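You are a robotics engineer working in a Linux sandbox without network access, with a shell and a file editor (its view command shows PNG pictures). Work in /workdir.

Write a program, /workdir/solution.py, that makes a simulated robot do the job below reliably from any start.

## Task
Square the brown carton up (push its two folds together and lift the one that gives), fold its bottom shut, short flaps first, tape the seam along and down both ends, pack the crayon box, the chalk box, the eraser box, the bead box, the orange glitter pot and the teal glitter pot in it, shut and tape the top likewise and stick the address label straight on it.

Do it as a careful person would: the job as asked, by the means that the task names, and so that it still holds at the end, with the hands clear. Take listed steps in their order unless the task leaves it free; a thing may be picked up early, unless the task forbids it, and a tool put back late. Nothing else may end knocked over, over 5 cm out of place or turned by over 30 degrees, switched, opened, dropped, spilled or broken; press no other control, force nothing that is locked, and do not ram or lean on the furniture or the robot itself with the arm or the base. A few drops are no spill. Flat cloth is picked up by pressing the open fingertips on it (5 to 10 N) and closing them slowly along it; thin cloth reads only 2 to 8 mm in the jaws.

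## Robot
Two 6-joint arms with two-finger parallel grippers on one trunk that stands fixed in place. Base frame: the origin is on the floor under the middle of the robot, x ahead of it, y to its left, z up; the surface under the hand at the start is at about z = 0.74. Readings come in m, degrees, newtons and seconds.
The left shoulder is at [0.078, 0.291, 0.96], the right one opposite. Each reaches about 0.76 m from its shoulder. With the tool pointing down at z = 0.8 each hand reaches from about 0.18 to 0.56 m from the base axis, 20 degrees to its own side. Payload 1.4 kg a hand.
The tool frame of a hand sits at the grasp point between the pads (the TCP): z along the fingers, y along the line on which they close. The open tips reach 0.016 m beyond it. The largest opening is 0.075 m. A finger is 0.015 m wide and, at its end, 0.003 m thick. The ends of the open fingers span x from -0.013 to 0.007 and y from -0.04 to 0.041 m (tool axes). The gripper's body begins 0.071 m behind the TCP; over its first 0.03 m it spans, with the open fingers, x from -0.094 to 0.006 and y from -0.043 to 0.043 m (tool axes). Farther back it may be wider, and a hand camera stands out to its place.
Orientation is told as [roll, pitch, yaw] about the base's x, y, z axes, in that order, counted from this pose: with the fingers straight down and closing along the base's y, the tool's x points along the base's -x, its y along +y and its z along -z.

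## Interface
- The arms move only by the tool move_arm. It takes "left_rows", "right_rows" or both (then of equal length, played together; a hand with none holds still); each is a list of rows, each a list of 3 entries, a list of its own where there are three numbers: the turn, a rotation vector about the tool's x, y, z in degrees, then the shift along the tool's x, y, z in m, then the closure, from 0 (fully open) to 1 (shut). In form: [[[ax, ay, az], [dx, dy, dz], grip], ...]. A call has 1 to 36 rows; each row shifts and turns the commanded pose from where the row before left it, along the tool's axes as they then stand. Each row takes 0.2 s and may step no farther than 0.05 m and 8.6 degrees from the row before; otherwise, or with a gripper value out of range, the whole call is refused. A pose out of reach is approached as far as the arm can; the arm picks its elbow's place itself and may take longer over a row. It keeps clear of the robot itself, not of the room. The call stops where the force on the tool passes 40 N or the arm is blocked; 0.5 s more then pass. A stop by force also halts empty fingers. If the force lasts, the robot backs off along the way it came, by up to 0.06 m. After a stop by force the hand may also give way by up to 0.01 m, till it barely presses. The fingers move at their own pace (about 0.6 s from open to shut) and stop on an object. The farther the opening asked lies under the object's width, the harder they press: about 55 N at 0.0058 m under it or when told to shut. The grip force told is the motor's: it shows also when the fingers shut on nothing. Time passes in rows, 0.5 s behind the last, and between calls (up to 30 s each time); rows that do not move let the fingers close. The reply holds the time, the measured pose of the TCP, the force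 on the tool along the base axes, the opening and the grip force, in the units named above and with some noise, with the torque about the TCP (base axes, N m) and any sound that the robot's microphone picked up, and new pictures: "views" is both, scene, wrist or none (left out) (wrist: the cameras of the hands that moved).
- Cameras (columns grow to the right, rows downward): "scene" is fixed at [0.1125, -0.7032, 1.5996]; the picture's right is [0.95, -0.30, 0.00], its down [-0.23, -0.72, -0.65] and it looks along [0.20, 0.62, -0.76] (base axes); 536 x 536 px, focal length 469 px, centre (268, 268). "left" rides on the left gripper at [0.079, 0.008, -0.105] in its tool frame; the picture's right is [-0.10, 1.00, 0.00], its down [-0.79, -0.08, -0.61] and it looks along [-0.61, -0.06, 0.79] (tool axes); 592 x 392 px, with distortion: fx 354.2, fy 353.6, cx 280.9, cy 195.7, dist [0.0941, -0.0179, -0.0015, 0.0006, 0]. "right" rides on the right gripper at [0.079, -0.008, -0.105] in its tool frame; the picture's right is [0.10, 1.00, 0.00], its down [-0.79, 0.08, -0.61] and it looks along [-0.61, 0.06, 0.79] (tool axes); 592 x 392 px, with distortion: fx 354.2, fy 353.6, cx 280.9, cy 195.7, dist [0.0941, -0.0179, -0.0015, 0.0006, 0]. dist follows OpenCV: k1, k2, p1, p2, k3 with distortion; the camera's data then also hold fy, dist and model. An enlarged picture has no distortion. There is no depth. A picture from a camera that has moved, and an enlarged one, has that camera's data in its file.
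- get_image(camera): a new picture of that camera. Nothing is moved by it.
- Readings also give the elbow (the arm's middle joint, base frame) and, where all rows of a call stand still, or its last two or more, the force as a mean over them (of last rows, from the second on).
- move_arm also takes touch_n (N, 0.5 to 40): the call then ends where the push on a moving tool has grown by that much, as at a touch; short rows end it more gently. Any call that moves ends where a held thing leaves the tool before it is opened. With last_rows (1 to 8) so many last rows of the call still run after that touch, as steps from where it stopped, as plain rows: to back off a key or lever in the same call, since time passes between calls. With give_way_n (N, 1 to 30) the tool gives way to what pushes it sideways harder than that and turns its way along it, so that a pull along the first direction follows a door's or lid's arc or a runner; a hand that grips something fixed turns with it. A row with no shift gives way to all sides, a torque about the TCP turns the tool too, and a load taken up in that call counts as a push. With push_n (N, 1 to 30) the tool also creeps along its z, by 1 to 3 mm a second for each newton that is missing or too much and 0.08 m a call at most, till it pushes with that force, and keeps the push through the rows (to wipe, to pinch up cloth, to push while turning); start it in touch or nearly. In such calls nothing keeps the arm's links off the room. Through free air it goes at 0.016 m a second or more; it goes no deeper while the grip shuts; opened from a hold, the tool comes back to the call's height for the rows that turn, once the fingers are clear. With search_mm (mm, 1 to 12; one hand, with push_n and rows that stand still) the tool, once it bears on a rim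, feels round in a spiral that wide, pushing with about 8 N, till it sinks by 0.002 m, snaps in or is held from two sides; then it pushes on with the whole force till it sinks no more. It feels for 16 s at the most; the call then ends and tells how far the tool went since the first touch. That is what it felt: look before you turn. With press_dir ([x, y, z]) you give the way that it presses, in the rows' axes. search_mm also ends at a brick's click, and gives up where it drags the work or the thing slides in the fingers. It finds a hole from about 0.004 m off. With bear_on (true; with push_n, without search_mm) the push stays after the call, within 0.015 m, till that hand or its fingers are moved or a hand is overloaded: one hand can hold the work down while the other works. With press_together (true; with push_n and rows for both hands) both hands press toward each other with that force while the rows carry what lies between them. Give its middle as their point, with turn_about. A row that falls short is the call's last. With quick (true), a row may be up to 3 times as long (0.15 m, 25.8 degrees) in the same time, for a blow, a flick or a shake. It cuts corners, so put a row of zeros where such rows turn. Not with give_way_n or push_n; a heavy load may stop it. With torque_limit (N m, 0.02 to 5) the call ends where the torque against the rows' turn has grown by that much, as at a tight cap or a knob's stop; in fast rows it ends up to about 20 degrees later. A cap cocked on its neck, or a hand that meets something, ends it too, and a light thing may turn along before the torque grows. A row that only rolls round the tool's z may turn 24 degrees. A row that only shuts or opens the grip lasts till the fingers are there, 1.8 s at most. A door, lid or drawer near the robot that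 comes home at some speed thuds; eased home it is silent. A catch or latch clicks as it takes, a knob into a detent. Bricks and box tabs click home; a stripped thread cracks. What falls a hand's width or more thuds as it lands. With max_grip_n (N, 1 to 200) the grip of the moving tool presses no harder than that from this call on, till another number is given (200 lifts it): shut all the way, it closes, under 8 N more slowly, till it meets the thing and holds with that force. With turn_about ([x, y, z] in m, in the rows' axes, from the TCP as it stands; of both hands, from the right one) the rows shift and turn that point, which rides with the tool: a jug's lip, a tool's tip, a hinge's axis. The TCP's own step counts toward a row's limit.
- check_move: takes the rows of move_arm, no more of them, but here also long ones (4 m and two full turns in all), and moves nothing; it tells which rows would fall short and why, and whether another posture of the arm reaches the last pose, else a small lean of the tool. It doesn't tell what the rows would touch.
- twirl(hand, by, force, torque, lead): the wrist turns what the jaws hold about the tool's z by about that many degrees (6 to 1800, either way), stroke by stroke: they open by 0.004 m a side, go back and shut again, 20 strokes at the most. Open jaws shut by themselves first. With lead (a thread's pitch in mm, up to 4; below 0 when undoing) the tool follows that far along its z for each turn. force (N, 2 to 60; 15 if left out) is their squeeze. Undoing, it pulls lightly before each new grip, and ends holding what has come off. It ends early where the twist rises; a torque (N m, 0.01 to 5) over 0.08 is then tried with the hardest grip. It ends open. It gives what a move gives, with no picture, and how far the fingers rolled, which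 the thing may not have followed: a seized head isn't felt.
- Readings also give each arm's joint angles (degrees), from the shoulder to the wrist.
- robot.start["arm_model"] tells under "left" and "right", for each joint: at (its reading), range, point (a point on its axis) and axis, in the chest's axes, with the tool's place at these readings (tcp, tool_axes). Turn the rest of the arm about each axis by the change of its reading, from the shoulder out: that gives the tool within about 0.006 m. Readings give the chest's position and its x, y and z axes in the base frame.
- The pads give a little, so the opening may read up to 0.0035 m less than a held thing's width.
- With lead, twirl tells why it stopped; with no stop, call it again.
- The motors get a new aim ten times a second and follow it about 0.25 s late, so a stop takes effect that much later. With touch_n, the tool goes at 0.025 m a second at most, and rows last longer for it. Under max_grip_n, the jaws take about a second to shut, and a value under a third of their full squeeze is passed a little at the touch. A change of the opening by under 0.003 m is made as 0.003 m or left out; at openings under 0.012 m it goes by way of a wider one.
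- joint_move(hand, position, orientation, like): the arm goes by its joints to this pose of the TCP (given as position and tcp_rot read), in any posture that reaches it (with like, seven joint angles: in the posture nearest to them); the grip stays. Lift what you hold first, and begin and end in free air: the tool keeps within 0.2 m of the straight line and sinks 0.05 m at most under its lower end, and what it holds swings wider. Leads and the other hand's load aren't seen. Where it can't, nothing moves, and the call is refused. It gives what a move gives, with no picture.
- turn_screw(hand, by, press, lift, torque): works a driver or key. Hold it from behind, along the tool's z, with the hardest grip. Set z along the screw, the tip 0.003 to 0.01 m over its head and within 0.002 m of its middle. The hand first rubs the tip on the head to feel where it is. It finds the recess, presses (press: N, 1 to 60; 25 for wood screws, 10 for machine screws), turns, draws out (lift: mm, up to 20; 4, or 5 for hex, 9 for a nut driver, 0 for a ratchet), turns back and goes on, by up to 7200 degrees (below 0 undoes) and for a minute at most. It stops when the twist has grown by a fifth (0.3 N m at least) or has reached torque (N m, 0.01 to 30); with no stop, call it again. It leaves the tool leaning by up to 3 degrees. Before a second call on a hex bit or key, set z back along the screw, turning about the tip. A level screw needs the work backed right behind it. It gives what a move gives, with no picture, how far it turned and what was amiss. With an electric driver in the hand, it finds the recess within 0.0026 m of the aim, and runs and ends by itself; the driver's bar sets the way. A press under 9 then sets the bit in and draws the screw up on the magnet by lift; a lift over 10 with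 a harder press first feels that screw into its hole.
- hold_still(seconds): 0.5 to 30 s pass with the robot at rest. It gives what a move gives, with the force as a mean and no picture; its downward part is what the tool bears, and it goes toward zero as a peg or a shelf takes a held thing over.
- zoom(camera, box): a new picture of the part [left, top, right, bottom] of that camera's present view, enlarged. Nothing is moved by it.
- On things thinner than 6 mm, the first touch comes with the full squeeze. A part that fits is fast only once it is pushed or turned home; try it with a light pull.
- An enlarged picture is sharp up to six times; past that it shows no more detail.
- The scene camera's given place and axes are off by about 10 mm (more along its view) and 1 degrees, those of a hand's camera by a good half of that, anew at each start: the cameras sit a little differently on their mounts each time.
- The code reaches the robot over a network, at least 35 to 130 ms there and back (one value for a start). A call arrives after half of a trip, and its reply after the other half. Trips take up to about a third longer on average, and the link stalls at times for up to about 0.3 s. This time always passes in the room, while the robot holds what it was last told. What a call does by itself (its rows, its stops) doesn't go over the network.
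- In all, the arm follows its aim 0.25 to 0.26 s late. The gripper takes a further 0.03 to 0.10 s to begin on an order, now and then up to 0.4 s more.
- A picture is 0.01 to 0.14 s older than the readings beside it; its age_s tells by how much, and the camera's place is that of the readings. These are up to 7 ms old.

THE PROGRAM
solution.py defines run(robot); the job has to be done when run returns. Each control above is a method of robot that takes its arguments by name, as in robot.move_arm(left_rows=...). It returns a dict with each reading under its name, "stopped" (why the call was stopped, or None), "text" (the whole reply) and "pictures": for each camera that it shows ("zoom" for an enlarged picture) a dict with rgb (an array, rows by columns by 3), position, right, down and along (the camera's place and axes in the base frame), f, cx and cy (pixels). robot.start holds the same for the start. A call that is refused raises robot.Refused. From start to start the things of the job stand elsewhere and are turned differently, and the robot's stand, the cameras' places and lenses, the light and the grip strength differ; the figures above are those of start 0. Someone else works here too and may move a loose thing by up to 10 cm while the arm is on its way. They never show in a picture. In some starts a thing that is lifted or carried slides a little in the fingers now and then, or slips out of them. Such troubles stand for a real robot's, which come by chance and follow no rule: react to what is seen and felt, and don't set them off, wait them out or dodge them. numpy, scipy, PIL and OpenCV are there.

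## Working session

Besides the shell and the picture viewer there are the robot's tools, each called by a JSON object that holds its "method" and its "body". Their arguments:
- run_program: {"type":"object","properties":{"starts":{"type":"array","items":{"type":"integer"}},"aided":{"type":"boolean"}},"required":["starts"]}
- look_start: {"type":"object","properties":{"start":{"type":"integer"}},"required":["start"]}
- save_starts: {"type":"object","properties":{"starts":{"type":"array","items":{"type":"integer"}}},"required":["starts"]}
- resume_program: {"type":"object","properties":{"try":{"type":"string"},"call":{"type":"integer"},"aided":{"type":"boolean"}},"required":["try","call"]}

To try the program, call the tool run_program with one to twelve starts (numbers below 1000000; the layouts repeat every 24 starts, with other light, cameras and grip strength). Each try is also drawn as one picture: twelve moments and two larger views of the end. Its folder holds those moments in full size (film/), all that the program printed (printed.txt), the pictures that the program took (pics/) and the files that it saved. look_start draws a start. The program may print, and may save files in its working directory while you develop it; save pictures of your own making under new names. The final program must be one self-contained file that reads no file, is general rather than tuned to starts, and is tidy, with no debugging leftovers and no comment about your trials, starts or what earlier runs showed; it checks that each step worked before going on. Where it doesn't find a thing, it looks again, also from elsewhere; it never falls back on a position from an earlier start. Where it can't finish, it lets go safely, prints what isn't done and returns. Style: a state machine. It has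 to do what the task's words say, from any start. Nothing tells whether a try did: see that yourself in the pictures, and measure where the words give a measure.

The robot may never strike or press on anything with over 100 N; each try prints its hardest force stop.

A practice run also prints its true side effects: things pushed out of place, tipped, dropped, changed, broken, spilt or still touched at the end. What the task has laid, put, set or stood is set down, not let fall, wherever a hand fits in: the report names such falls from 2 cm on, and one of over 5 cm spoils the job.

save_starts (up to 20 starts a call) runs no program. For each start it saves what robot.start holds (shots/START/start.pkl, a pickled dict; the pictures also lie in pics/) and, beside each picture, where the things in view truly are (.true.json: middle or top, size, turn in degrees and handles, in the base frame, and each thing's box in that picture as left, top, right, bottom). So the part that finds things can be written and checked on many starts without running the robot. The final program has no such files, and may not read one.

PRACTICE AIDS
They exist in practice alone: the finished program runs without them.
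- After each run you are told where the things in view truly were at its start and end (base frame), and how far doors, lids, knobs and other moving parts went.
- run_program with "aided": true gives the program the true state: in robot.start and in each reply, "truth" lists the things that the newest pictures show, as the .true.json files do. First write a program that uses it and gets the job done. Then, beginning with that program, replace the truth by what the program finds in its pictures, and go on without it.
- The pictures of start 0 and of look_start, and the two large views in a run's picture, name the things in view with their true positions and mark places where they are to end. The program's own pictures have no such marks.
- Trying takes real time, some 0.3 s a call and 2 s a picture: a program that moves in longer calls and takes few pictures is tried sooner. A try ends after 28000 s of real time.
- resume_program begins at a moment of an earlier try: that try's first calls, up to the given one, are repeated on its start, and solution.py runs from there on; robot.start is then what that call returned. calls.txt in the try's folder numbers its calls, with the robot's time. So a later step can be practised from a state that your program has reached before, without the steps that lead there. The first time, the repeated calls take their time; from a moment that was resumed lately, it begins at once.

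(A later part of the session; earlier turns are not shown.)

```bash
cd /workdir
python3 - <<'E'
s=open('dev/fold.py').read()
s=s.replace("body.move(right=[(W[-1].shifted(.03 * Z), FREE), W[-2].shifted(.07 * Z)], speed=.12)","body.move(right=[(W[-2].shifted(.012 * Z), FREE), W[4], W[1].shifted(.012 * Z).toward(W[0], .5)], speed=.12)")
open('dev/fold.py','w').write(s)
E
cat dev/fold.py dev/x42.py > tmp/e.py; dev/b.sh tmp/e.py runs/060_start14/ck_0149_free.pkl
```

```text
resume: runs/060_start14/ck_0149_free.pkl
```

{"method": "resume_program", "body": {"try": "060_start14", "call": 149, "aided": true}}

```text
start 14: the program ran to its end; ended at 324 s after 39 calls; force stops 0; side effects: mailing back is still touched; mailing back bottom is still touched; picture: runs/062_start14/film.png
truly, at the start (base frame, m): brown carton middle [0.458, 0.111, 0.742], turned -97.0 degrees; crayon box middle [0.397, 0.357, 0.75], turned -139.0 degrees; brown carton inside top [0.419, 0.116, 0.818], turned -97.0 degrees; chalk box middle [0.515, 0.395, 0.752], turned -133.0 degrees; eraser box middle [0.652, 0.281, 0.754], turned -88.0 degrees; bead box middle [0.668, 0.488, 0.755], turned 157.0 degrees; orange glitter pot middle [0.612, 0.379, 0.761], turned -89.0 degrees; teal glitter pot middle [0.458, 0.507, 0.761], turned 27.0 degrees; address label middle [0.58, -0.406, 0.815], turned -89.0 degrees; brown carton back bottom flap middle [0.357, -0.027, 0.751], turned to 0.0 degrees (shut 90.0, open 0.0); brown carton back wall middle [0.44, -0.037, 0.751], turned to 178.0 degrees (shut 90.0, open 0.0); brown carton front bottom flap middle [0.375, 0.122, 0.742], turned to 0.0 degrees (shut 90.0, open 0.0); brown carton left bottom flap middle [0.383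, 0.151, 0.748], turned to 0.0 degrees (shut 90.0, open 0.0); brown carton left wall middle [0.462, 0.141, 0.748], turned to 2.0 degrees (shut 90.0, open 0.0); brown carton back top flap middle [0.523, -0.048, 0.751], turned to 0.0 degrees (shut 90.0, open 0.0); brown carton front top flap middle [0.542, 0.101, 0.742], turned to 0.0 degrees (shut 90.0, open 0.0)
truly, at the end (base frame, m): brown carton middle [0.359, -0.072, 0.861], turned -62.0 degrees; crayon box middle [0.397, 0.357, 0.75], turned -139.0 degrees; brown carton inside top [0.427, -0.037, 0.901], turned -62.0 degrees; chalk box middle [0.515, 0.395, 0.752], turned -133.0 degrees; eraser box middle [0.652, 0.281, 0.754], turned -88.0 degrees; bead box middle [0.668, 0.488, 0.755], turned 157.0 degrees; orange glitter pot middle [0.612, 0.379, 0.761], turned -89.0 degrees; teal glitter pot middle [0.458, 0.507, 0.761], turned 27.0 degrees; address label middle [0.58, -0.406, 0.815], turned -89.0 degrees; brown carton left bottom flap middle [0.395, 0.028, 0.904], turned to 88.5 degrees (shut 90.0, open 0.0); brown carton back bottom flap middle [0.469, -0.007, 0.936], turned to 41.7 degrees (shut 90.0, open 0.0); brown carton back wall middle [0.491, 0.005, 0.861], turned to 87.6 degrees (shut 90.0, open 0.0); brown carton right bottom flap middle [0.456, -0.095, 0.908], turned to 83.4 degrees (shut 90.0, open 0.0); brown carton left wall middle [0.375, 0.061, 0.861], turned to 92.4 degrees (shut 90.0, open 0.0); brown carton right wall middle [0.475, -0.128, 0.861], turned to 92.4 degrees (shut 90.0, open 0.0); brown carton front bottom flap middle [0.359, -0.072, 0.945], turned to 0.0 degrees (shut 90.0, open 0.0)
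truly, parts that move: brown carton back bottom flap turns from 90 (shut) to 0 (open) degrees: 0 at the start, -10.3 to 67.8 on the way, 41.7 at the end; brown carton back wall turns from 90 (shut) to 0 (open) degrees: 178 at the start, 87.5 to 178 on the way, 87.6 at the end; brown carton front bottom flap turns from 90 (shut) to 0 (open) degrees: 0 at the start, 0 to 0 on the way, 0 at the end; brown carton left bottom flap turns from 90 (shut) to 0 (open) degrees: 0 at the start, 0 to 118.5 on the way, 88.5 at the end; brown carton left wall turns from 90 (shut) to 0 (open) degrees: 2 at the start, 2 to 92.4 on the way, 92.4 at the end; brown carton back top flap turns from 90 (shut) to 0 (open) degrees: 0 at the start, -2 to 0.3 on the way, -2 at the end; brown carton front top flap turns from 90 (shut) to 0 (open) degrees: 0 at the start, 0 to 0 on the way, 0 at the end; brown carton right bottom flap turns from 90 (shut) to 0 (open) degrees: 19 at the start, 19 to 100.2 on the way, 83.4 at the end
```

```bash
cd /workdir && dev/l.sh 4 0.6
```

```text
/workdir/runs/062_start14
  stance (0.005, 3, -5) (22,22,24,24,23,19,19,19)
#154 t274 bear (1,-1,-6) (0,-1,-1) r (424,94,974) e(0,3,10) r(1,-1,0) f(0,-3,-5) w0
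#155 t275 bear (1,-1,-4) (0,0,-2) r (434,79,969) e(-1,3,12) r(2,0,0) f(0,-2,-5) w0
#156 t276 bear (1,-1,-3) (0,1,-4) r (447,60,951) e(4,-3,6) r(1,-1,0) f(0,-1,-6) w0
#157 t277 bear (0,-1,-3) (-1,0,-3) r (451,47,925) e(4,0,-6) r(0,-1,-1) f(-2,-2,-4) w0
#158 t278 bear (0,0,-3) (1,-1,-4) r (431,53,918) e(-19,10,6) r(2,3,2) f(1,-2,-8) w0
#159 t279 bear (0,0,-3) (1,0,-5) r (437,47,892) e(-11,2,4) r(2,3,1) f(3,1,-13) w0
#159 t279 over l (271,299,984) e(-2,-1,0) r(0,0,0) f(1,-1,-1) w50 | r (437,47,892) e(-11,2,4) r(2,3,1) f(3,1,-13) w0
   #160 over  Kb:-10 Fb:0 Lb:118 tube (482,-17,861) yaw -55 th 91
#161 t282 near l (271,299,984) e(-2,-1,0) r(0,0,0) f(1,0,-1) w50 | r (412,105,975) e(-1,-1,-8) r(-1,1,0) f(1,2,-1) w0
   #162 near  Kb:-10 Fb:0 Lb:61 Rb:19 tube (483,-13,861) yaw -56 th 91
== near #162 t282 wall 21
  stance (0.0, 9, -5) (23,20,21,19,19,20,20,22)
  left L (-0.09, 64, -1) (37,32,34,28,20,8,0,15)
  fork [21.735]
pin 16
#167 t297 near held l (501,83,893) e(-7,-4,-6) r(0,2,-1) f(3,-2,-6) w35 | r (486,-2,993) e(-1,-1,-5) r(0,0,0) f(1,2,0) w0
   #168 near held  Kb:-10 Fb:0 Lb:118 Rb:19 tube (481,-10,864) yaw -56 axis (1,-2,-100) th 91
#170 t299 bear (-1,1,-4) (1,-1,0) r (474,13,966) e(-6,5,6) r(1,0,1) f(1,1,-5) w0
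#171 t300 bear (0,1,-3) (0,-2,-1) r (467,25,950) e(-4,3,4) r(1,0,1) f(1,0,-6) w0
#172 t301 bear (0,1,-3) (0,-2,-1) r (462,32,931) e(-2,1,4) r(1,-1,0) f(0,0,-6) w0
#173 t302 bear (0,0,-3) (-1,-2,-1) r (464,31,919) e(2,-3,9) r(0,-2,0) f(-1,-1,-6) w0
#174 t303 bear (0,0,-3) (-1,-1,-2) r (464,31,916) e(1,-2,10) r(0,-1,0) f(-1,-2,-5) w0
#174 t303 toe l (502,82,893) e(-7,-4,-6) r(0,2,0) f(3,-1,-6) w35 | r (464,31,916) e(1,-2,10) r(0,-1,0) f(-1,-2,-5) w0
   #175 toe  Kb:-10 Fb:0 Lb:117 Rb:88 tube (480,-9,861) yaw -56 th 91
#176 t305 foot l (505,110,947) e(2,0,-5) r(1,-1,0) f(-5,4,3) w35 | r (461,33,907) e(2,-6,4) r(-1,-1,0) f(1,2,-7) w0
   #177 foot  Kb:-10 Fb:0 Lb:92 Rb:99 tube (479,-9,861) yaw -56 th 91
#178 t308 33 l (474,92,941) e(-2,1,-4) r(-1,3,0) f(7,-4,-2) w2 | r (461,34,907) e(2,-5,3) r(-1,-1,0) f(0,2,-6) w0
   #179 33  Kb:30 Fb:0 Lb:92 Rb:100 tube (479,-9,861) yaw -56 th 92
#180 t311 68 l (466,77,946) e(4,-4,21) r(-4,-3,0) f(-7,3,0) w2 | r (476,12,986) e(-3,0,-13) r(-1,2,0) f(1,-1,3) w0
   #181 68  Kb:59 Fb:0 Lb:89 Rb:86 tube (495,-15,880) yaw -56 axis (18,2,-98) th 92
#185 t321 pinned l (414,66,952) e(4,-3,7) r(-1,-1,0) f(-12,6,0) w20 | r (547,-43,932) e(5,2,2) r(1,-1,0) f(-1,-1,0) w0
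   #186 pinned  Kb:45 Fb:0 Lb:88 Rb:84 tube (456,-21,861) yaw -51 th 92
#187 t323 long l (413,67,950) e(3,-1,5) r(-1,-1,0) f(-10,5,0) w20 | r (532,-51,897) e(-10,-6,-14) r(-2,2,0) f(-1,-1,-6) w0
   #188 long  Kb:42 Lb:88 Rb:83 tube (425,-33,861) yaw -62 th 92
== long #188 t323 wall 80
end #188 t323 wall 80
```

View /workdir/tmp/m.png

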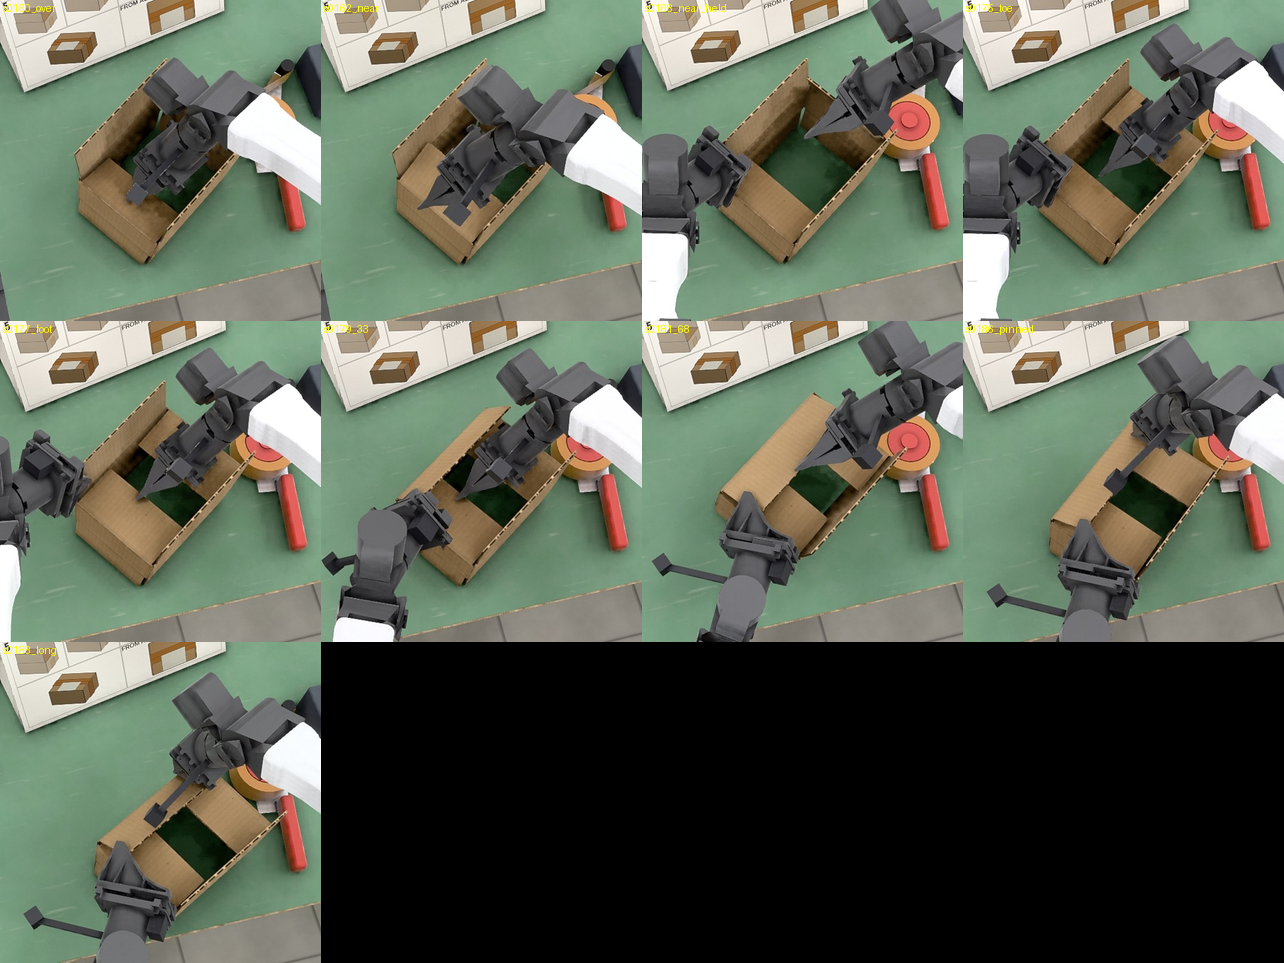

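```bash
cd /workdir
python3 - <<'E'
s=open('dev/fold.py').read()
old=s[s.index("    body.move(left=[1, 1, 1, 1, L[2], L[3]], speed=.05, spin=25); dbg('33')"):s.index("def plan_second_long")]
new='''    body.move(left=[1, 1, 1, 1, L[2], (L[3], -2 * Z)], speed=.05, spin=25)
    body.move(right=[(P, FREE) for P in lift], speed=.08, spin=25); dbg('33')
    return L, R, half
def pin_long(body, C, L, R, half, dbg):
    body.bear('left', [(L[4], -3 * Z), (L[5], -3 * Z)]); dbg('68')
    mark(body, half); body.right.presses_at = TIP
    body.approach('right', R[0], 1, 0); body.move(right=(R[1], -4 * Z), speed=.06); dbg('pin')
    body.move(left=[(closure(.02), FREE)] * 2 + [L[7], drawn_back(L[7], .02)], speed=.08); dbg('pinned')
    body.move(right=[R[2], (R[3], -5 * Z), -10 * Z], speed=.06)
'''
s=s.replace(old,new)
open('dev/fold.py','w').write(s)
s=open('dev/x42.py').read()
s=s.replace("first_long(body,sq(C),dbg); C=step('long')","job.plan=first_long(body,sq(C),dbg); checkpoint('33'); state='33'\n    if state=='33':\n        pin_long(body,sq(C),*job.plan,dbg); C=step('long')")
open('dev/x42.py','w').write(s)
E
cat dev/fold.py dev/x42.py > tmp/e.py; dev/b.sh tmp/e.py runs/062_start14/ck_0162_near.pkl
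```

```text
resume: runs/062_start14/ck_0162_near.pkl
```

{"method": "resume_program", "body": {"try": "062_start14", "call": 162, "aided": true}}

```text
start 14: the program ran to its end; ended at 359 s after 46 calls; force stops 0; side effects: mailing back bottom is still touched; mailing front bottom is still touched; picture: runs/063_start14/film.png
truly, at the start (base frame, m): brown carton middle [0.458, 0.111, 0.742], turned -97.0 degrees; crayon box middle [0.397, 0.357, 0.75], turned -139.0 degrees; brown carton inside top [0.419, 0.116, 0.818], turned -97.0 degrees; chalk box middle [0.515, 0.395, 0.752], turned -133.0 degrees; eraser box middle [0.652, 0.281, 0.754], turned -88.0 degrees; bead box middle [0.668, 0.488, 0.755], turned 157.0 degrees; orange glitter pot middle [0.612, 0.379, 0.761], turned -89.0 degrees; teal glitter pot middle [0.458, 0.507, 0.761], turned 27.0 degrees; address label middle [0.58, -0.406, 0.815], turned -89.0 degrees; brown carton back bottom flap middle [0.357, -0.027, 0.751], turned to 0.0 degrees (shut 90.0, open 0.0); brown carton back wall middle [0.44, -0.037, 0.751], turned to 178.0 degrees (shut 90.0, open 0.0); brown carton front bottom flap middle [0.375, 0.122, 0.742], turned to 0.0 degrees (shut 90.0, open 0.0); brown carton left bottom flap middle [0.383, 0.151, 0.748], turned to 0.0 degrees (shut 90.0, open 0.0); brown carton left wall middle [0.462, 0.141, 0.748], turned to 2.0 degrees (shut 90.0, open 0.0); brown carton back top flap middle [0.523, -0.048, 0.751], turned to 0.0 degrees (shut 90.0, open 0.0); brown carton front top flap middle [0.542, 0.101, 0.742], turned to 0.0 degrees (shut 90.0, open 0.0)
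truly, at the end (base frame, m): brown carton middle [0.417, -0.05, 0.861], turned -57.0 degrees; crayon box middle [0.397, 0.357, 0.75], turned -139.0 degrees; chalk box middle [0.515, 0.395, 0.752], turned -133.0 degrees; eraser box middle [0.652, 0.281, 0.754], turned -88.0 degrees; bead box middle [0.668, 0.488, 0.755], turned 157.0 degrees; orange glitter pot middle [0.612, 0.379, 0.761], turned -89.0 degrees; teal glitter pot middle [0.458, 0.507, 0.761], turned 27.0 degrees; address label middle [0.58, -0.406, 0.815], turned -89.0 degrees; brown carton left bottom flap middle [0.443, 0.053, 0.903], turned to 90.0 degrees (shut 90.0, open 0.0); brown carton left wall middle [0.421, 0.084, 0.861], turned to 92.4 degrees (shut 90.0, open 0.0); brown carton right bottom flap middle [0.516, -0.064, 0.903], turned to 90.0 degrees (shut 90.0, open 0.0); brown carton back bottom flap middle [0.51, 0.018, 0.907], turned to 90.3 degrees (shut 90.0, open 0.0); brown carton front bottom flap middle [0.449, -0.03, 0.907], turned to 90.3 degrees (shut 90.0, open 0.0); brown carton right wall middle [0.538, -0.095, 0.861], turned to 92.4 degrees (shut 90.0, open 0.0); brown carton back wall middle [0.542, 0.039, 0.861], turned to 87.6 degrees (shut 90.0, open 0.0); brown carton left top flap middle [0.421, 0.084, 0.782], turned to -1.3 degrees (shut 90.0, open 0.0)
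truly, parts that move: brown carton back bottom flap turns from 90 (shut) to 0 (open) degrees: 0 at the start, -10.3 to 90.3 on the way, 90.3 at the end; brown carton back wall turns from 90 (shut) to 0 (open) degrees: 178 at the start, 87.5 to 178 on the way, 87.6 at the end; brown carton front bottom flap turns from 90 (shut) to 0 (open) degrees: 0 at the start, -0.5 to 90.3 on the way, 90.3 at the end; brown carton left bottom flap turns from 90 (shut) to 0 (open) degrees: 0 at the start, 0 to 118.9 on the way, 90 at the end; brown carton left wall turns from 90 (shut) to 0 (open) degrees: 2 at the start, 2 to 92.5 on the way, 92.4 at the end; brown carton back top flap turns from 90 (shut) to 0 (open) degrees: 0 at the start, 0 to 0.6 on the way, 0.3 at the end; brown carton front top flap turns from 90 (shut) to 0 (open) degrees: 0 at the start, 0 to 0 on the way, 0 at the end; brown carton right bottom flap turns from 90 (shut) to 0 (open) degrees: 19 at the start, 19 to 96 on the way, 90 at the end
```

```bash
cd /workdir && dev/l.sh 4 0.6 _33 _68 _pin _long _leaned _both _shut | tail -n +16
```

```text
   #179 foot  Kb:-10 Fb:0 Lb:89 Rb:95 tube (479,-7,861) yaw -56 th 91
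#181 t313 33 l (475,92,943) e(-1,0,-2) r(-1,1,0) f(3,-2,-2) w2 | r (475,13,991) e(-4,2,-8) r(0,1,0) f(0,-2,3) w0
   #182 33  Kb:31 Fb:0 Lb:88 Rb:82 tube (480,-5,861) yaw -56 th 92
== 33 #182 t313 wall 40
#183 t314 bear (0,0,-3) (0,0,1) l (466,86,936) e(-1,0,-1) r(-1,1,0) f(-3,1,-1) w2
#184 t315 bear (0,0,-3) (-2,1,1) l (461,82,926) e(0,0,1) r(-1,0,0) f(-9,4,0) w2
#184 t315 68 l (461,82,926) e(0,0,1) r(-1,0,0) f(-9,4,0) w2 | r (475,13,991) e(-4,2,-8) r(0,1,0) f(0,-2,3) w0
   #185 68  Kb:67 Fb:-0 Lb:89 Rb:87 tube (480,-6,861) yaw -57 th 92
#189 t324 pin l (461,82,925) e(-1,1,0) r(0,0,0) f(-5,2,-1) w2 | r (536,-48,934) e(-6,-3,4) r(0,1,0) f(1,0,-3) w0
   #190 pin  Kb:68 Fb:-0 Lb:89 Rb:87 tube (480,-5,861) yaw -56 th 92
#191 t326 pinned l (410,68,941) e(0,-1,-4) r(0,0,0) f(-8,4,0) w20 | r (538,-47,933) e(-5,-2,3) r(0,0,0) f(1,0,-2) w0
   #192 pinned  Kb:68 Fb:-0 Lb:89 Rb:87 tube (480,-5,861) yaw -56 th 92
#193 t328 long l (410,69,941) e(0,0,-4) r(0,0,0) f(-7,4,0) w20 | r (535,-48,913) e(-8,-4,1) r(0,1,0) f(0,0,-7) w0
   #194 long  Kb:90 Fb:-0 Lb:90 Rb:90 tube (479,-5,861) yaw -56 th 92
== long #194 t328 wall 67
  left R (0.09, -64, 1) (24,31,30,22,12,29,13)
  left R (0.07, -64, 1) (-4,10,15,16,16)
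#200 t346 leaned l (412,54,978) e(4,-2,-3) r(0,-1,0) f(-3,4,1) w45 | r (537,-48,913) e(-5,-3,1) r(0,0,0) f(-1,-1,-7) w0
   #201 leaned  Kb:90 Fb:28 Lb:90 Rb:90 tube (480,-6,861) yaw -57 th 92
#205 t357 both l (440,44,919) e(1,-8,10) r(-2,-1,-1) f(3,-2,-15) w70 | r (537,-48,913) e(-5,-3,1) r(0,0,0) f(-1,-1,-7) w0
   #206 both  Kb:90 Fb:90 Lb:90 Rb:90 tube (480,-6,861) yaw -57 th 92
#207 t359 shut l (440,44,919) e(1,-8,10) r(-2,-1,-1) f(3,-2,-15) w70 | r (524,-48,958) e(2,-3,1) r(0,0,0) f(-3,-1,5) w0
   #208 shut  Kb:90 Fb:90 Lb:90 Rb:90 tube (480,-6,861) yaw -57 th 92
== shut #208 t359 wall 112
end #208 t359 wall 112
```

View /workdir/tmp/m.png

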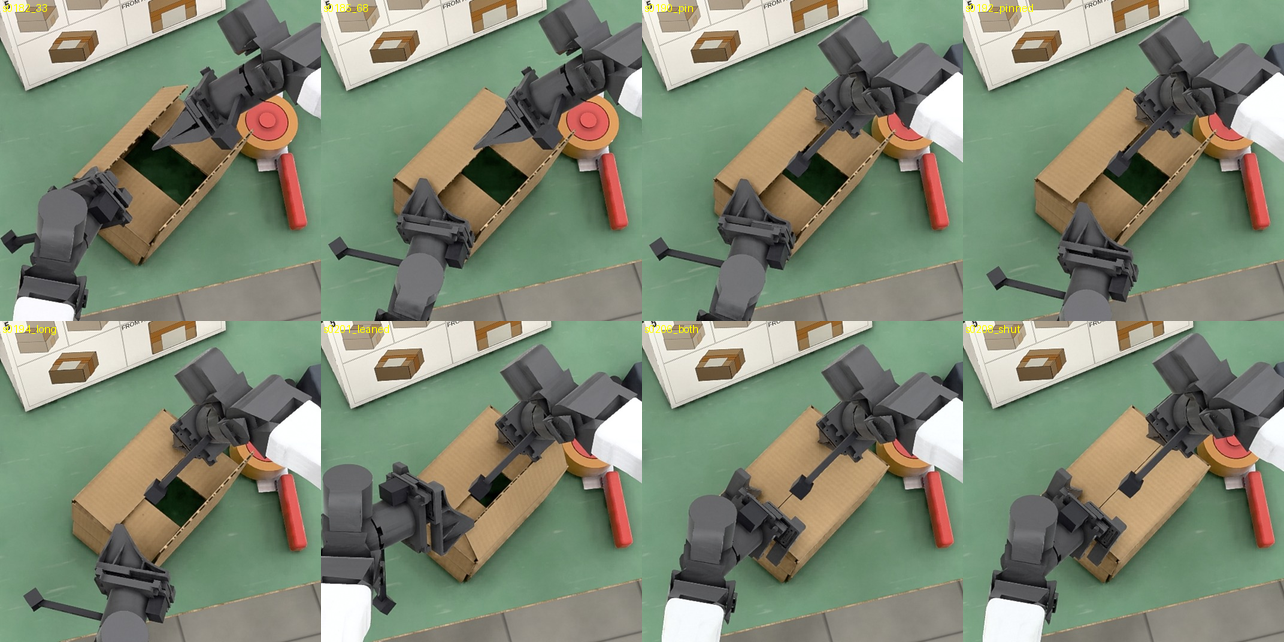

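```bash
cd /workdir
grep -l "gun_grip" dev/*.py; cat dev/reach7.py; grep -l "held" dev/e1*.py; cat runs/017_start12/solution.py 2>/dev/null | tail -40 | cut -c1-260 | head -40; ls runs/017_start12 | head -30
```

```text
dev/e13.py
dev/e14.py
dev/e15.py
dev/e16.py
dev/e17.py
dev/gunlib.py
dev/reach7.py
import sys; sys.path.insert(0,'/workdir/dev')
from off import *
exec(open('/workdir/dev/gunlib.py').read())
b=fake_body(); r=b.right
for al in (0,15):
  H=gun_grip(1,al).inverse(); holding(r,H)
  print('al',al)
  for x in (.40,.44,.48,.52):
    for y in (-.06,0,.06):
      row=[]
      for yaw in (0,-15,-25,-35,-45,-60):
        res=[]
        for top in (.91,.837):
            B=level(x,y,top,yaw+180)
            W=[gun_on(B,px,pz,th)@H.inverse() for px,pz,th in ((-.122,-.05,-25),(-.12,.01,-10),(-.1,.012,10),(0,.012,25),(.11,.012,45),(.122,-.05,58),(.122,-.05,35))]
            e=b.ease('right',stack(W),[block(BASE,(.2,-1,.5),(1,1,.74))],width=.022); res.append('%3d@%d'%(e.min(),e.argmin()))
        row.append('/'.join(res))
      print(x,y,' | '.join(row))
dev/e13.py
dev/e14.py
dev/e15.py
dev/e16.py
dev/e17.py
    else:
        SPY = Spy(robot); job = Job(SPY); state = 'find_carton'
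    SPY.job = job
    return job, state
def drive(job, state, until=()):
    while state and state not in until:
        checkpoint(state)
        state = getattr(job, state)()
    return state
def run(robot):
    job, state = begin(robot)
    try:
        experiment(job, job.body, state)
    except Exception:
        log(traceback.format_exc()); print('failed:', traceback.format_exc()[-120:])
    log('end #%d t%.0f wall %.0f' % (SPY.calls, SPY.clock, time.time() - T0))
ROLLER=vec(.137,-.051,.029)
def gun_grip(rev,al=0,x=-.055):
    return tip_at(vec(x,-.017,.005),rot(Y,-al)@rot(Z,180*rev)@DOWN)
def gun_true():
    t=SPY.truth['red tape gun']; log('   gun',t['call'],t['centre'],t['yaw'],t['tilt'],t.get('handles')); return t
def gun_on(B,x,z,lam):
    R=np.column_stack([-(sin(lam)*X+cos(lam)*Z),-(cos(lam)*X-sin(lam)*Z),Y])
    return B@Pose(vec(x,0,z)-R@ROLLER,R)
def take(body,P,grip=1):
    up=P.shifted(.07*Z); body.travel('right',up,.35); body.move(right=P.shifted(.025*Z)); body.settle('right'); body.move(right=P,speed=.05); body.settle('right',tries=1); arms('at',['right'])
    body.move(right=[1,1,1,1]); arms('shut',['right'])
def experiment(job, body, state):
    G=level(.464,-.186,TABLE,2); r=body.right
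    g0=gun_grip(0,10); take(body,G@g0)
    body.move(right=(G@g0).shifted(.06*Z),speed=.06); arms('lift',['right']); snap('lift',G.p,.25); gun_true()
    body.settle('right'); arms('lift',['right']); body.wait(2); log(SPY.last['right_wrist_force'],SPY.last['right_ft_torque'],r.strain); snap('lift',G.p,.25); gun_true()
    P=level(.45,-.02,TABLE+.013,-30)
    body.move(right=(P@g0).shifted(.04*Z)); body.settle('right'); body.move(right=P@g0,speed=.04); arms('put',['right'])
    body.move(right=[.3,.3,.3,(P@g0).shifted(.07*Z)]); snap('put',P.p,.25); t=gun_true()
    P=level(*t['centre'][:2],t['centre'][2]-.029,t['yaw']); g1=gun_grip(1,10); log('room',r.room(P@g1))
    take(body,P@g1); r.held=r.pose.inverse()@P
    body.move(right=(P@g1).shifted(.1*Z),speed=.06); body.settle('right'); arms('lift',['right']); snap('lift2',P.p,.25); gun_true(); keep(body.look('right'),'w')
    checkpoint('held')
RESUME = 'eJzt2Hl8FEWbwPGEJAgxIEKMCCxkBQRRATk9FnoEcSCj4RCRV45xJulkEpKZYTIDCYiACBFp9QUaBWUjyCGCyyGIgEAHEVd5EeSQS5DrBYIc4RB9ZUW2j3RmwiQEXP/YP37fD58k01NV/VTVU1XdjIme9mW1CF1zW5JUNWdowOETZSnGbvfY7bIUleRxyqPk5lK005OaJ7sipegu2h/apRifx+nxy8lStMOXnWOUyhLT/FqpqCd82cYVl8
calls.txt
ck_0106_held.pkl
film
film.png
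log.txt
pics
printed.txt
s0082_lift.jpg
s0087_lift.jpg
s0094_put.jpg
s0105_lift2.jpg
s0106_w.jpg
solution.py
```

```bash
cd /workdir && python3 - <<'E'
import cv2, glob
im=cv2.imread('start0/pics/000_scene.png'); print(im.shape)
E
ls tmp | head -80; ls runs/017_start12/*.jpg runs/01[89]*/*.jpg runs/02[0-2]*/*.jpg; python3 dev/mont.py tmp/m.png 2 1.0 runs/017_start12/s0094_put.jpg runs/017_start12/s0106_w.jpg
```

```text
(536, 536, 3)
e.py
lib.py
m.png
r1.py
scenes0.png
scenes1.png
scenes2.png
scenes3.png
t.py
z.png
runs/017_start12/s0082_lift.jpg
runs/017_start12/s0087_lift.jpg
runs/017_start12/s0094_put.jpg
runs/017_start12/s0105_lift2.jpg
runs/017_start12/s0106_w.jpg
runs/018_start12/s0117_above.jpg
runs/018_start12/s0120_press.jpg
runs/018_start12/s0122_roll.jpg
runs/018_start12/s0123_roll.jpg
runs/018_start12/s0125_roll2.jpg
runs/018_start12/s0127_lift.jpg
runs/018_start12/s0128_lift.jpg
runs/018_start12/s0130_0.jpg
runs/018_start12/s0132_-20.jpg
runs/018_start12/s0134_-35.jpg
runs/018_start12/s0136_-50.jpg
runs/018_start12/s0138_-65.jpg
runs/018_start12/s0140_away.jpg
runs/018_start12/s0141_away.jpg
runs/019_start12/s0112_z0.jpg
runs/019_start12/s0115_z1.jpg
runs/019_start12/s0119_w0.jpg
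runs/019_start12/s0125_w1.jpg
runs/019_start12/s0131_w2.jpg
runs/020_start12/s0118_0.jpg
runs/020_start12/s0128_-33.jpg
runs/020_start12/s0139_55.jpg
runs/020_start12/s0141_end.jpg
runs/021_start12/s0116_p.jpg
runs/021_start12/s0119_10.jpg
runs/021_start12/s0121_end.jpg
runs/022_start12/s0120_end.jpg
```

View /workdir/tmp/m.png

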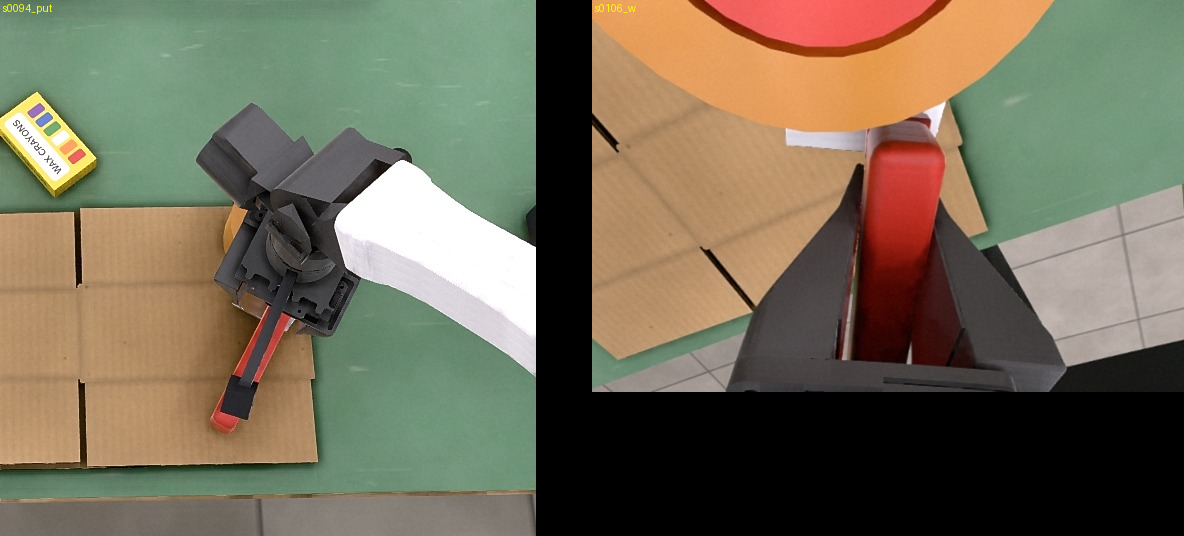

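```bash
cd /workdir && python3 dev/mont.py tmp/m.png 3 0.8 runs/019_start12/s0112_z0.jpg runs/019_start12/s0115_z1.jpg runs/019_start12/s0119_w0.jpg runs/019_start12/s0125_w1.jpg runs/019_start12/s0131_w2.jpg runs/020_start12/s0139_55.jpg; python3 - <<'E'
import sys; sys.path.insert(0,'/workdir/dev')
from off import *
T=truth(14); print(T['red tape gun']); print([k for k in T])
E
```

```text
Traceback (most recent call last):
  File "<stdin>", line 3, in <module>
KeyError: 'red tape gun'
```

View /workdir/tmp/m.png

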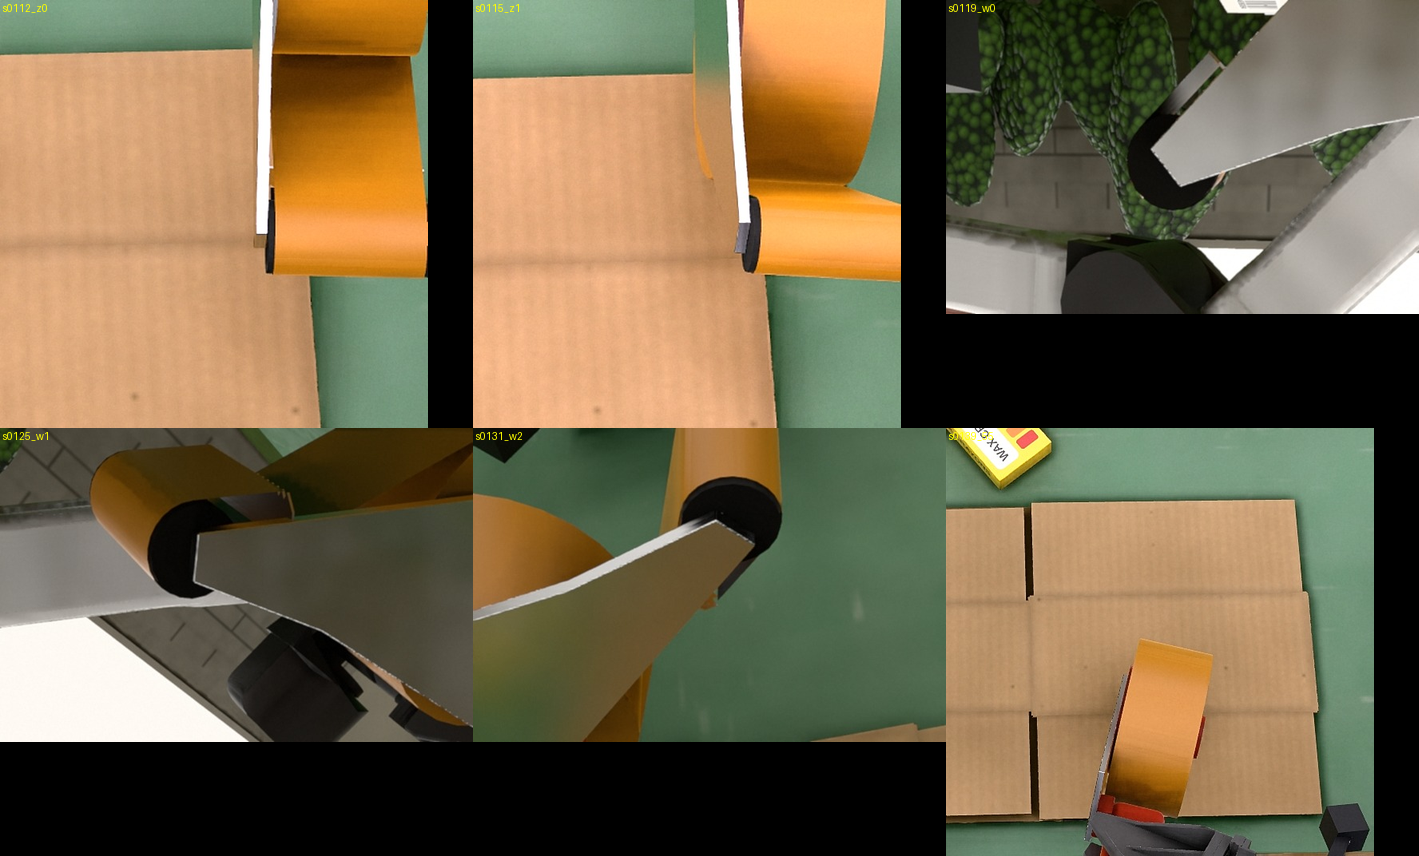

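```bash
cd /workdir && cat > dev/x43.py <<'E'
GUN_FOOT=vec((.137,-.051,.028,.014),(.105,-.035,.028,.028),(.032,.009,.028,.055),(-.06,-.017,.028,.016),(-.1,-.017,.028,.014),(-.145,-.017,.028,.014))
def plan_rest(body,G,obst,edge):
    opts=[level(x,y,TABLE,yaw) for x in np.arange(.34,.56,.015) for y in np.arange(-.3,-.1,.015) for yaw in range(-70,-20,4)]
    gap=np.array([min(min((distance_to(o,P@GUN_FOOT[:,:3])-GUN_FOOT[:,3]).min() for o in obst), (P@vec(-.03,0,0))[0]-edge-.03) for P in opts])
    opts=[P for P,g in zip(opts,gap) if g>.015]
    e=body.easiest('right',[[(P@g).shifted(d*Z) for g in (gun_grip(0,10),gun_grip(1,10)) for d in (0,.06)] for P in opts],obst,width=.05,partner=body.left.q)
    k=e.argmax(); log('rest',opts[k].p,opts[k].yaw,e[k]); return opts[k]
def experiment(job, body, state):
    C=job.C; mark(body,C); r=body.right
    body.things['feeder']=block(level(.6,-.406,TABLE,0),(-.08,-.065,0),(.065,.065,.08))
    body.park('right'); snap('g',vec(.5,-.2,.76),.25); t=gun_true(); G=job.G=level(*t['centre'][:2],TABLE,t['yaw'])
    P=job.rest=plan_rest(body,G,[C.hull,body.things['feeder']],.30)
    g0=gun_grip(0,10); take(body,G@g0); holding(r,g0.inverse())
    body.move(right=[(G@g0).shifted(.025*Z),(P@g0).shifted(.025*Z)],speed=.08); body.settle('right'); body.move(right=P@g0,speed=.04); r.weight=0; r.load=np.zeros((0,4)); body.move(right=P@g0); arms('put',['right'])
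    body.move(right=[.3,.3,.3,(P@g0).shifted(.07*Z)]); body.park('right'); snap('put',P.p,.25); t=gun_true()
    P=level(*t['centre'][:2],TABLE,t['yaw']); g1=gun_grip(1,10); log('room',r.room(P@g1))
    take(body,P@g1); holding(r,r.pose.inverse()@P)
    body.move(right=(P@g1).shifted(.06*Z),speed=.06); body.settle('right'); arms('lift'); snap('lift2',P.p,.25); gun_true(); log((r.pose@r.held).p,(r.pose@r.held).yaw)
    checkpoint('held')
E
cat dev/fold.py dev/gunlib.py dev/x43.py > tmp/e.py; dev/b.sh tmp/e.py runs/063_start14/ck_0208_shut.pkl
```

```text
resume: runs/063_start14/ck_0208_shut.pkl
```

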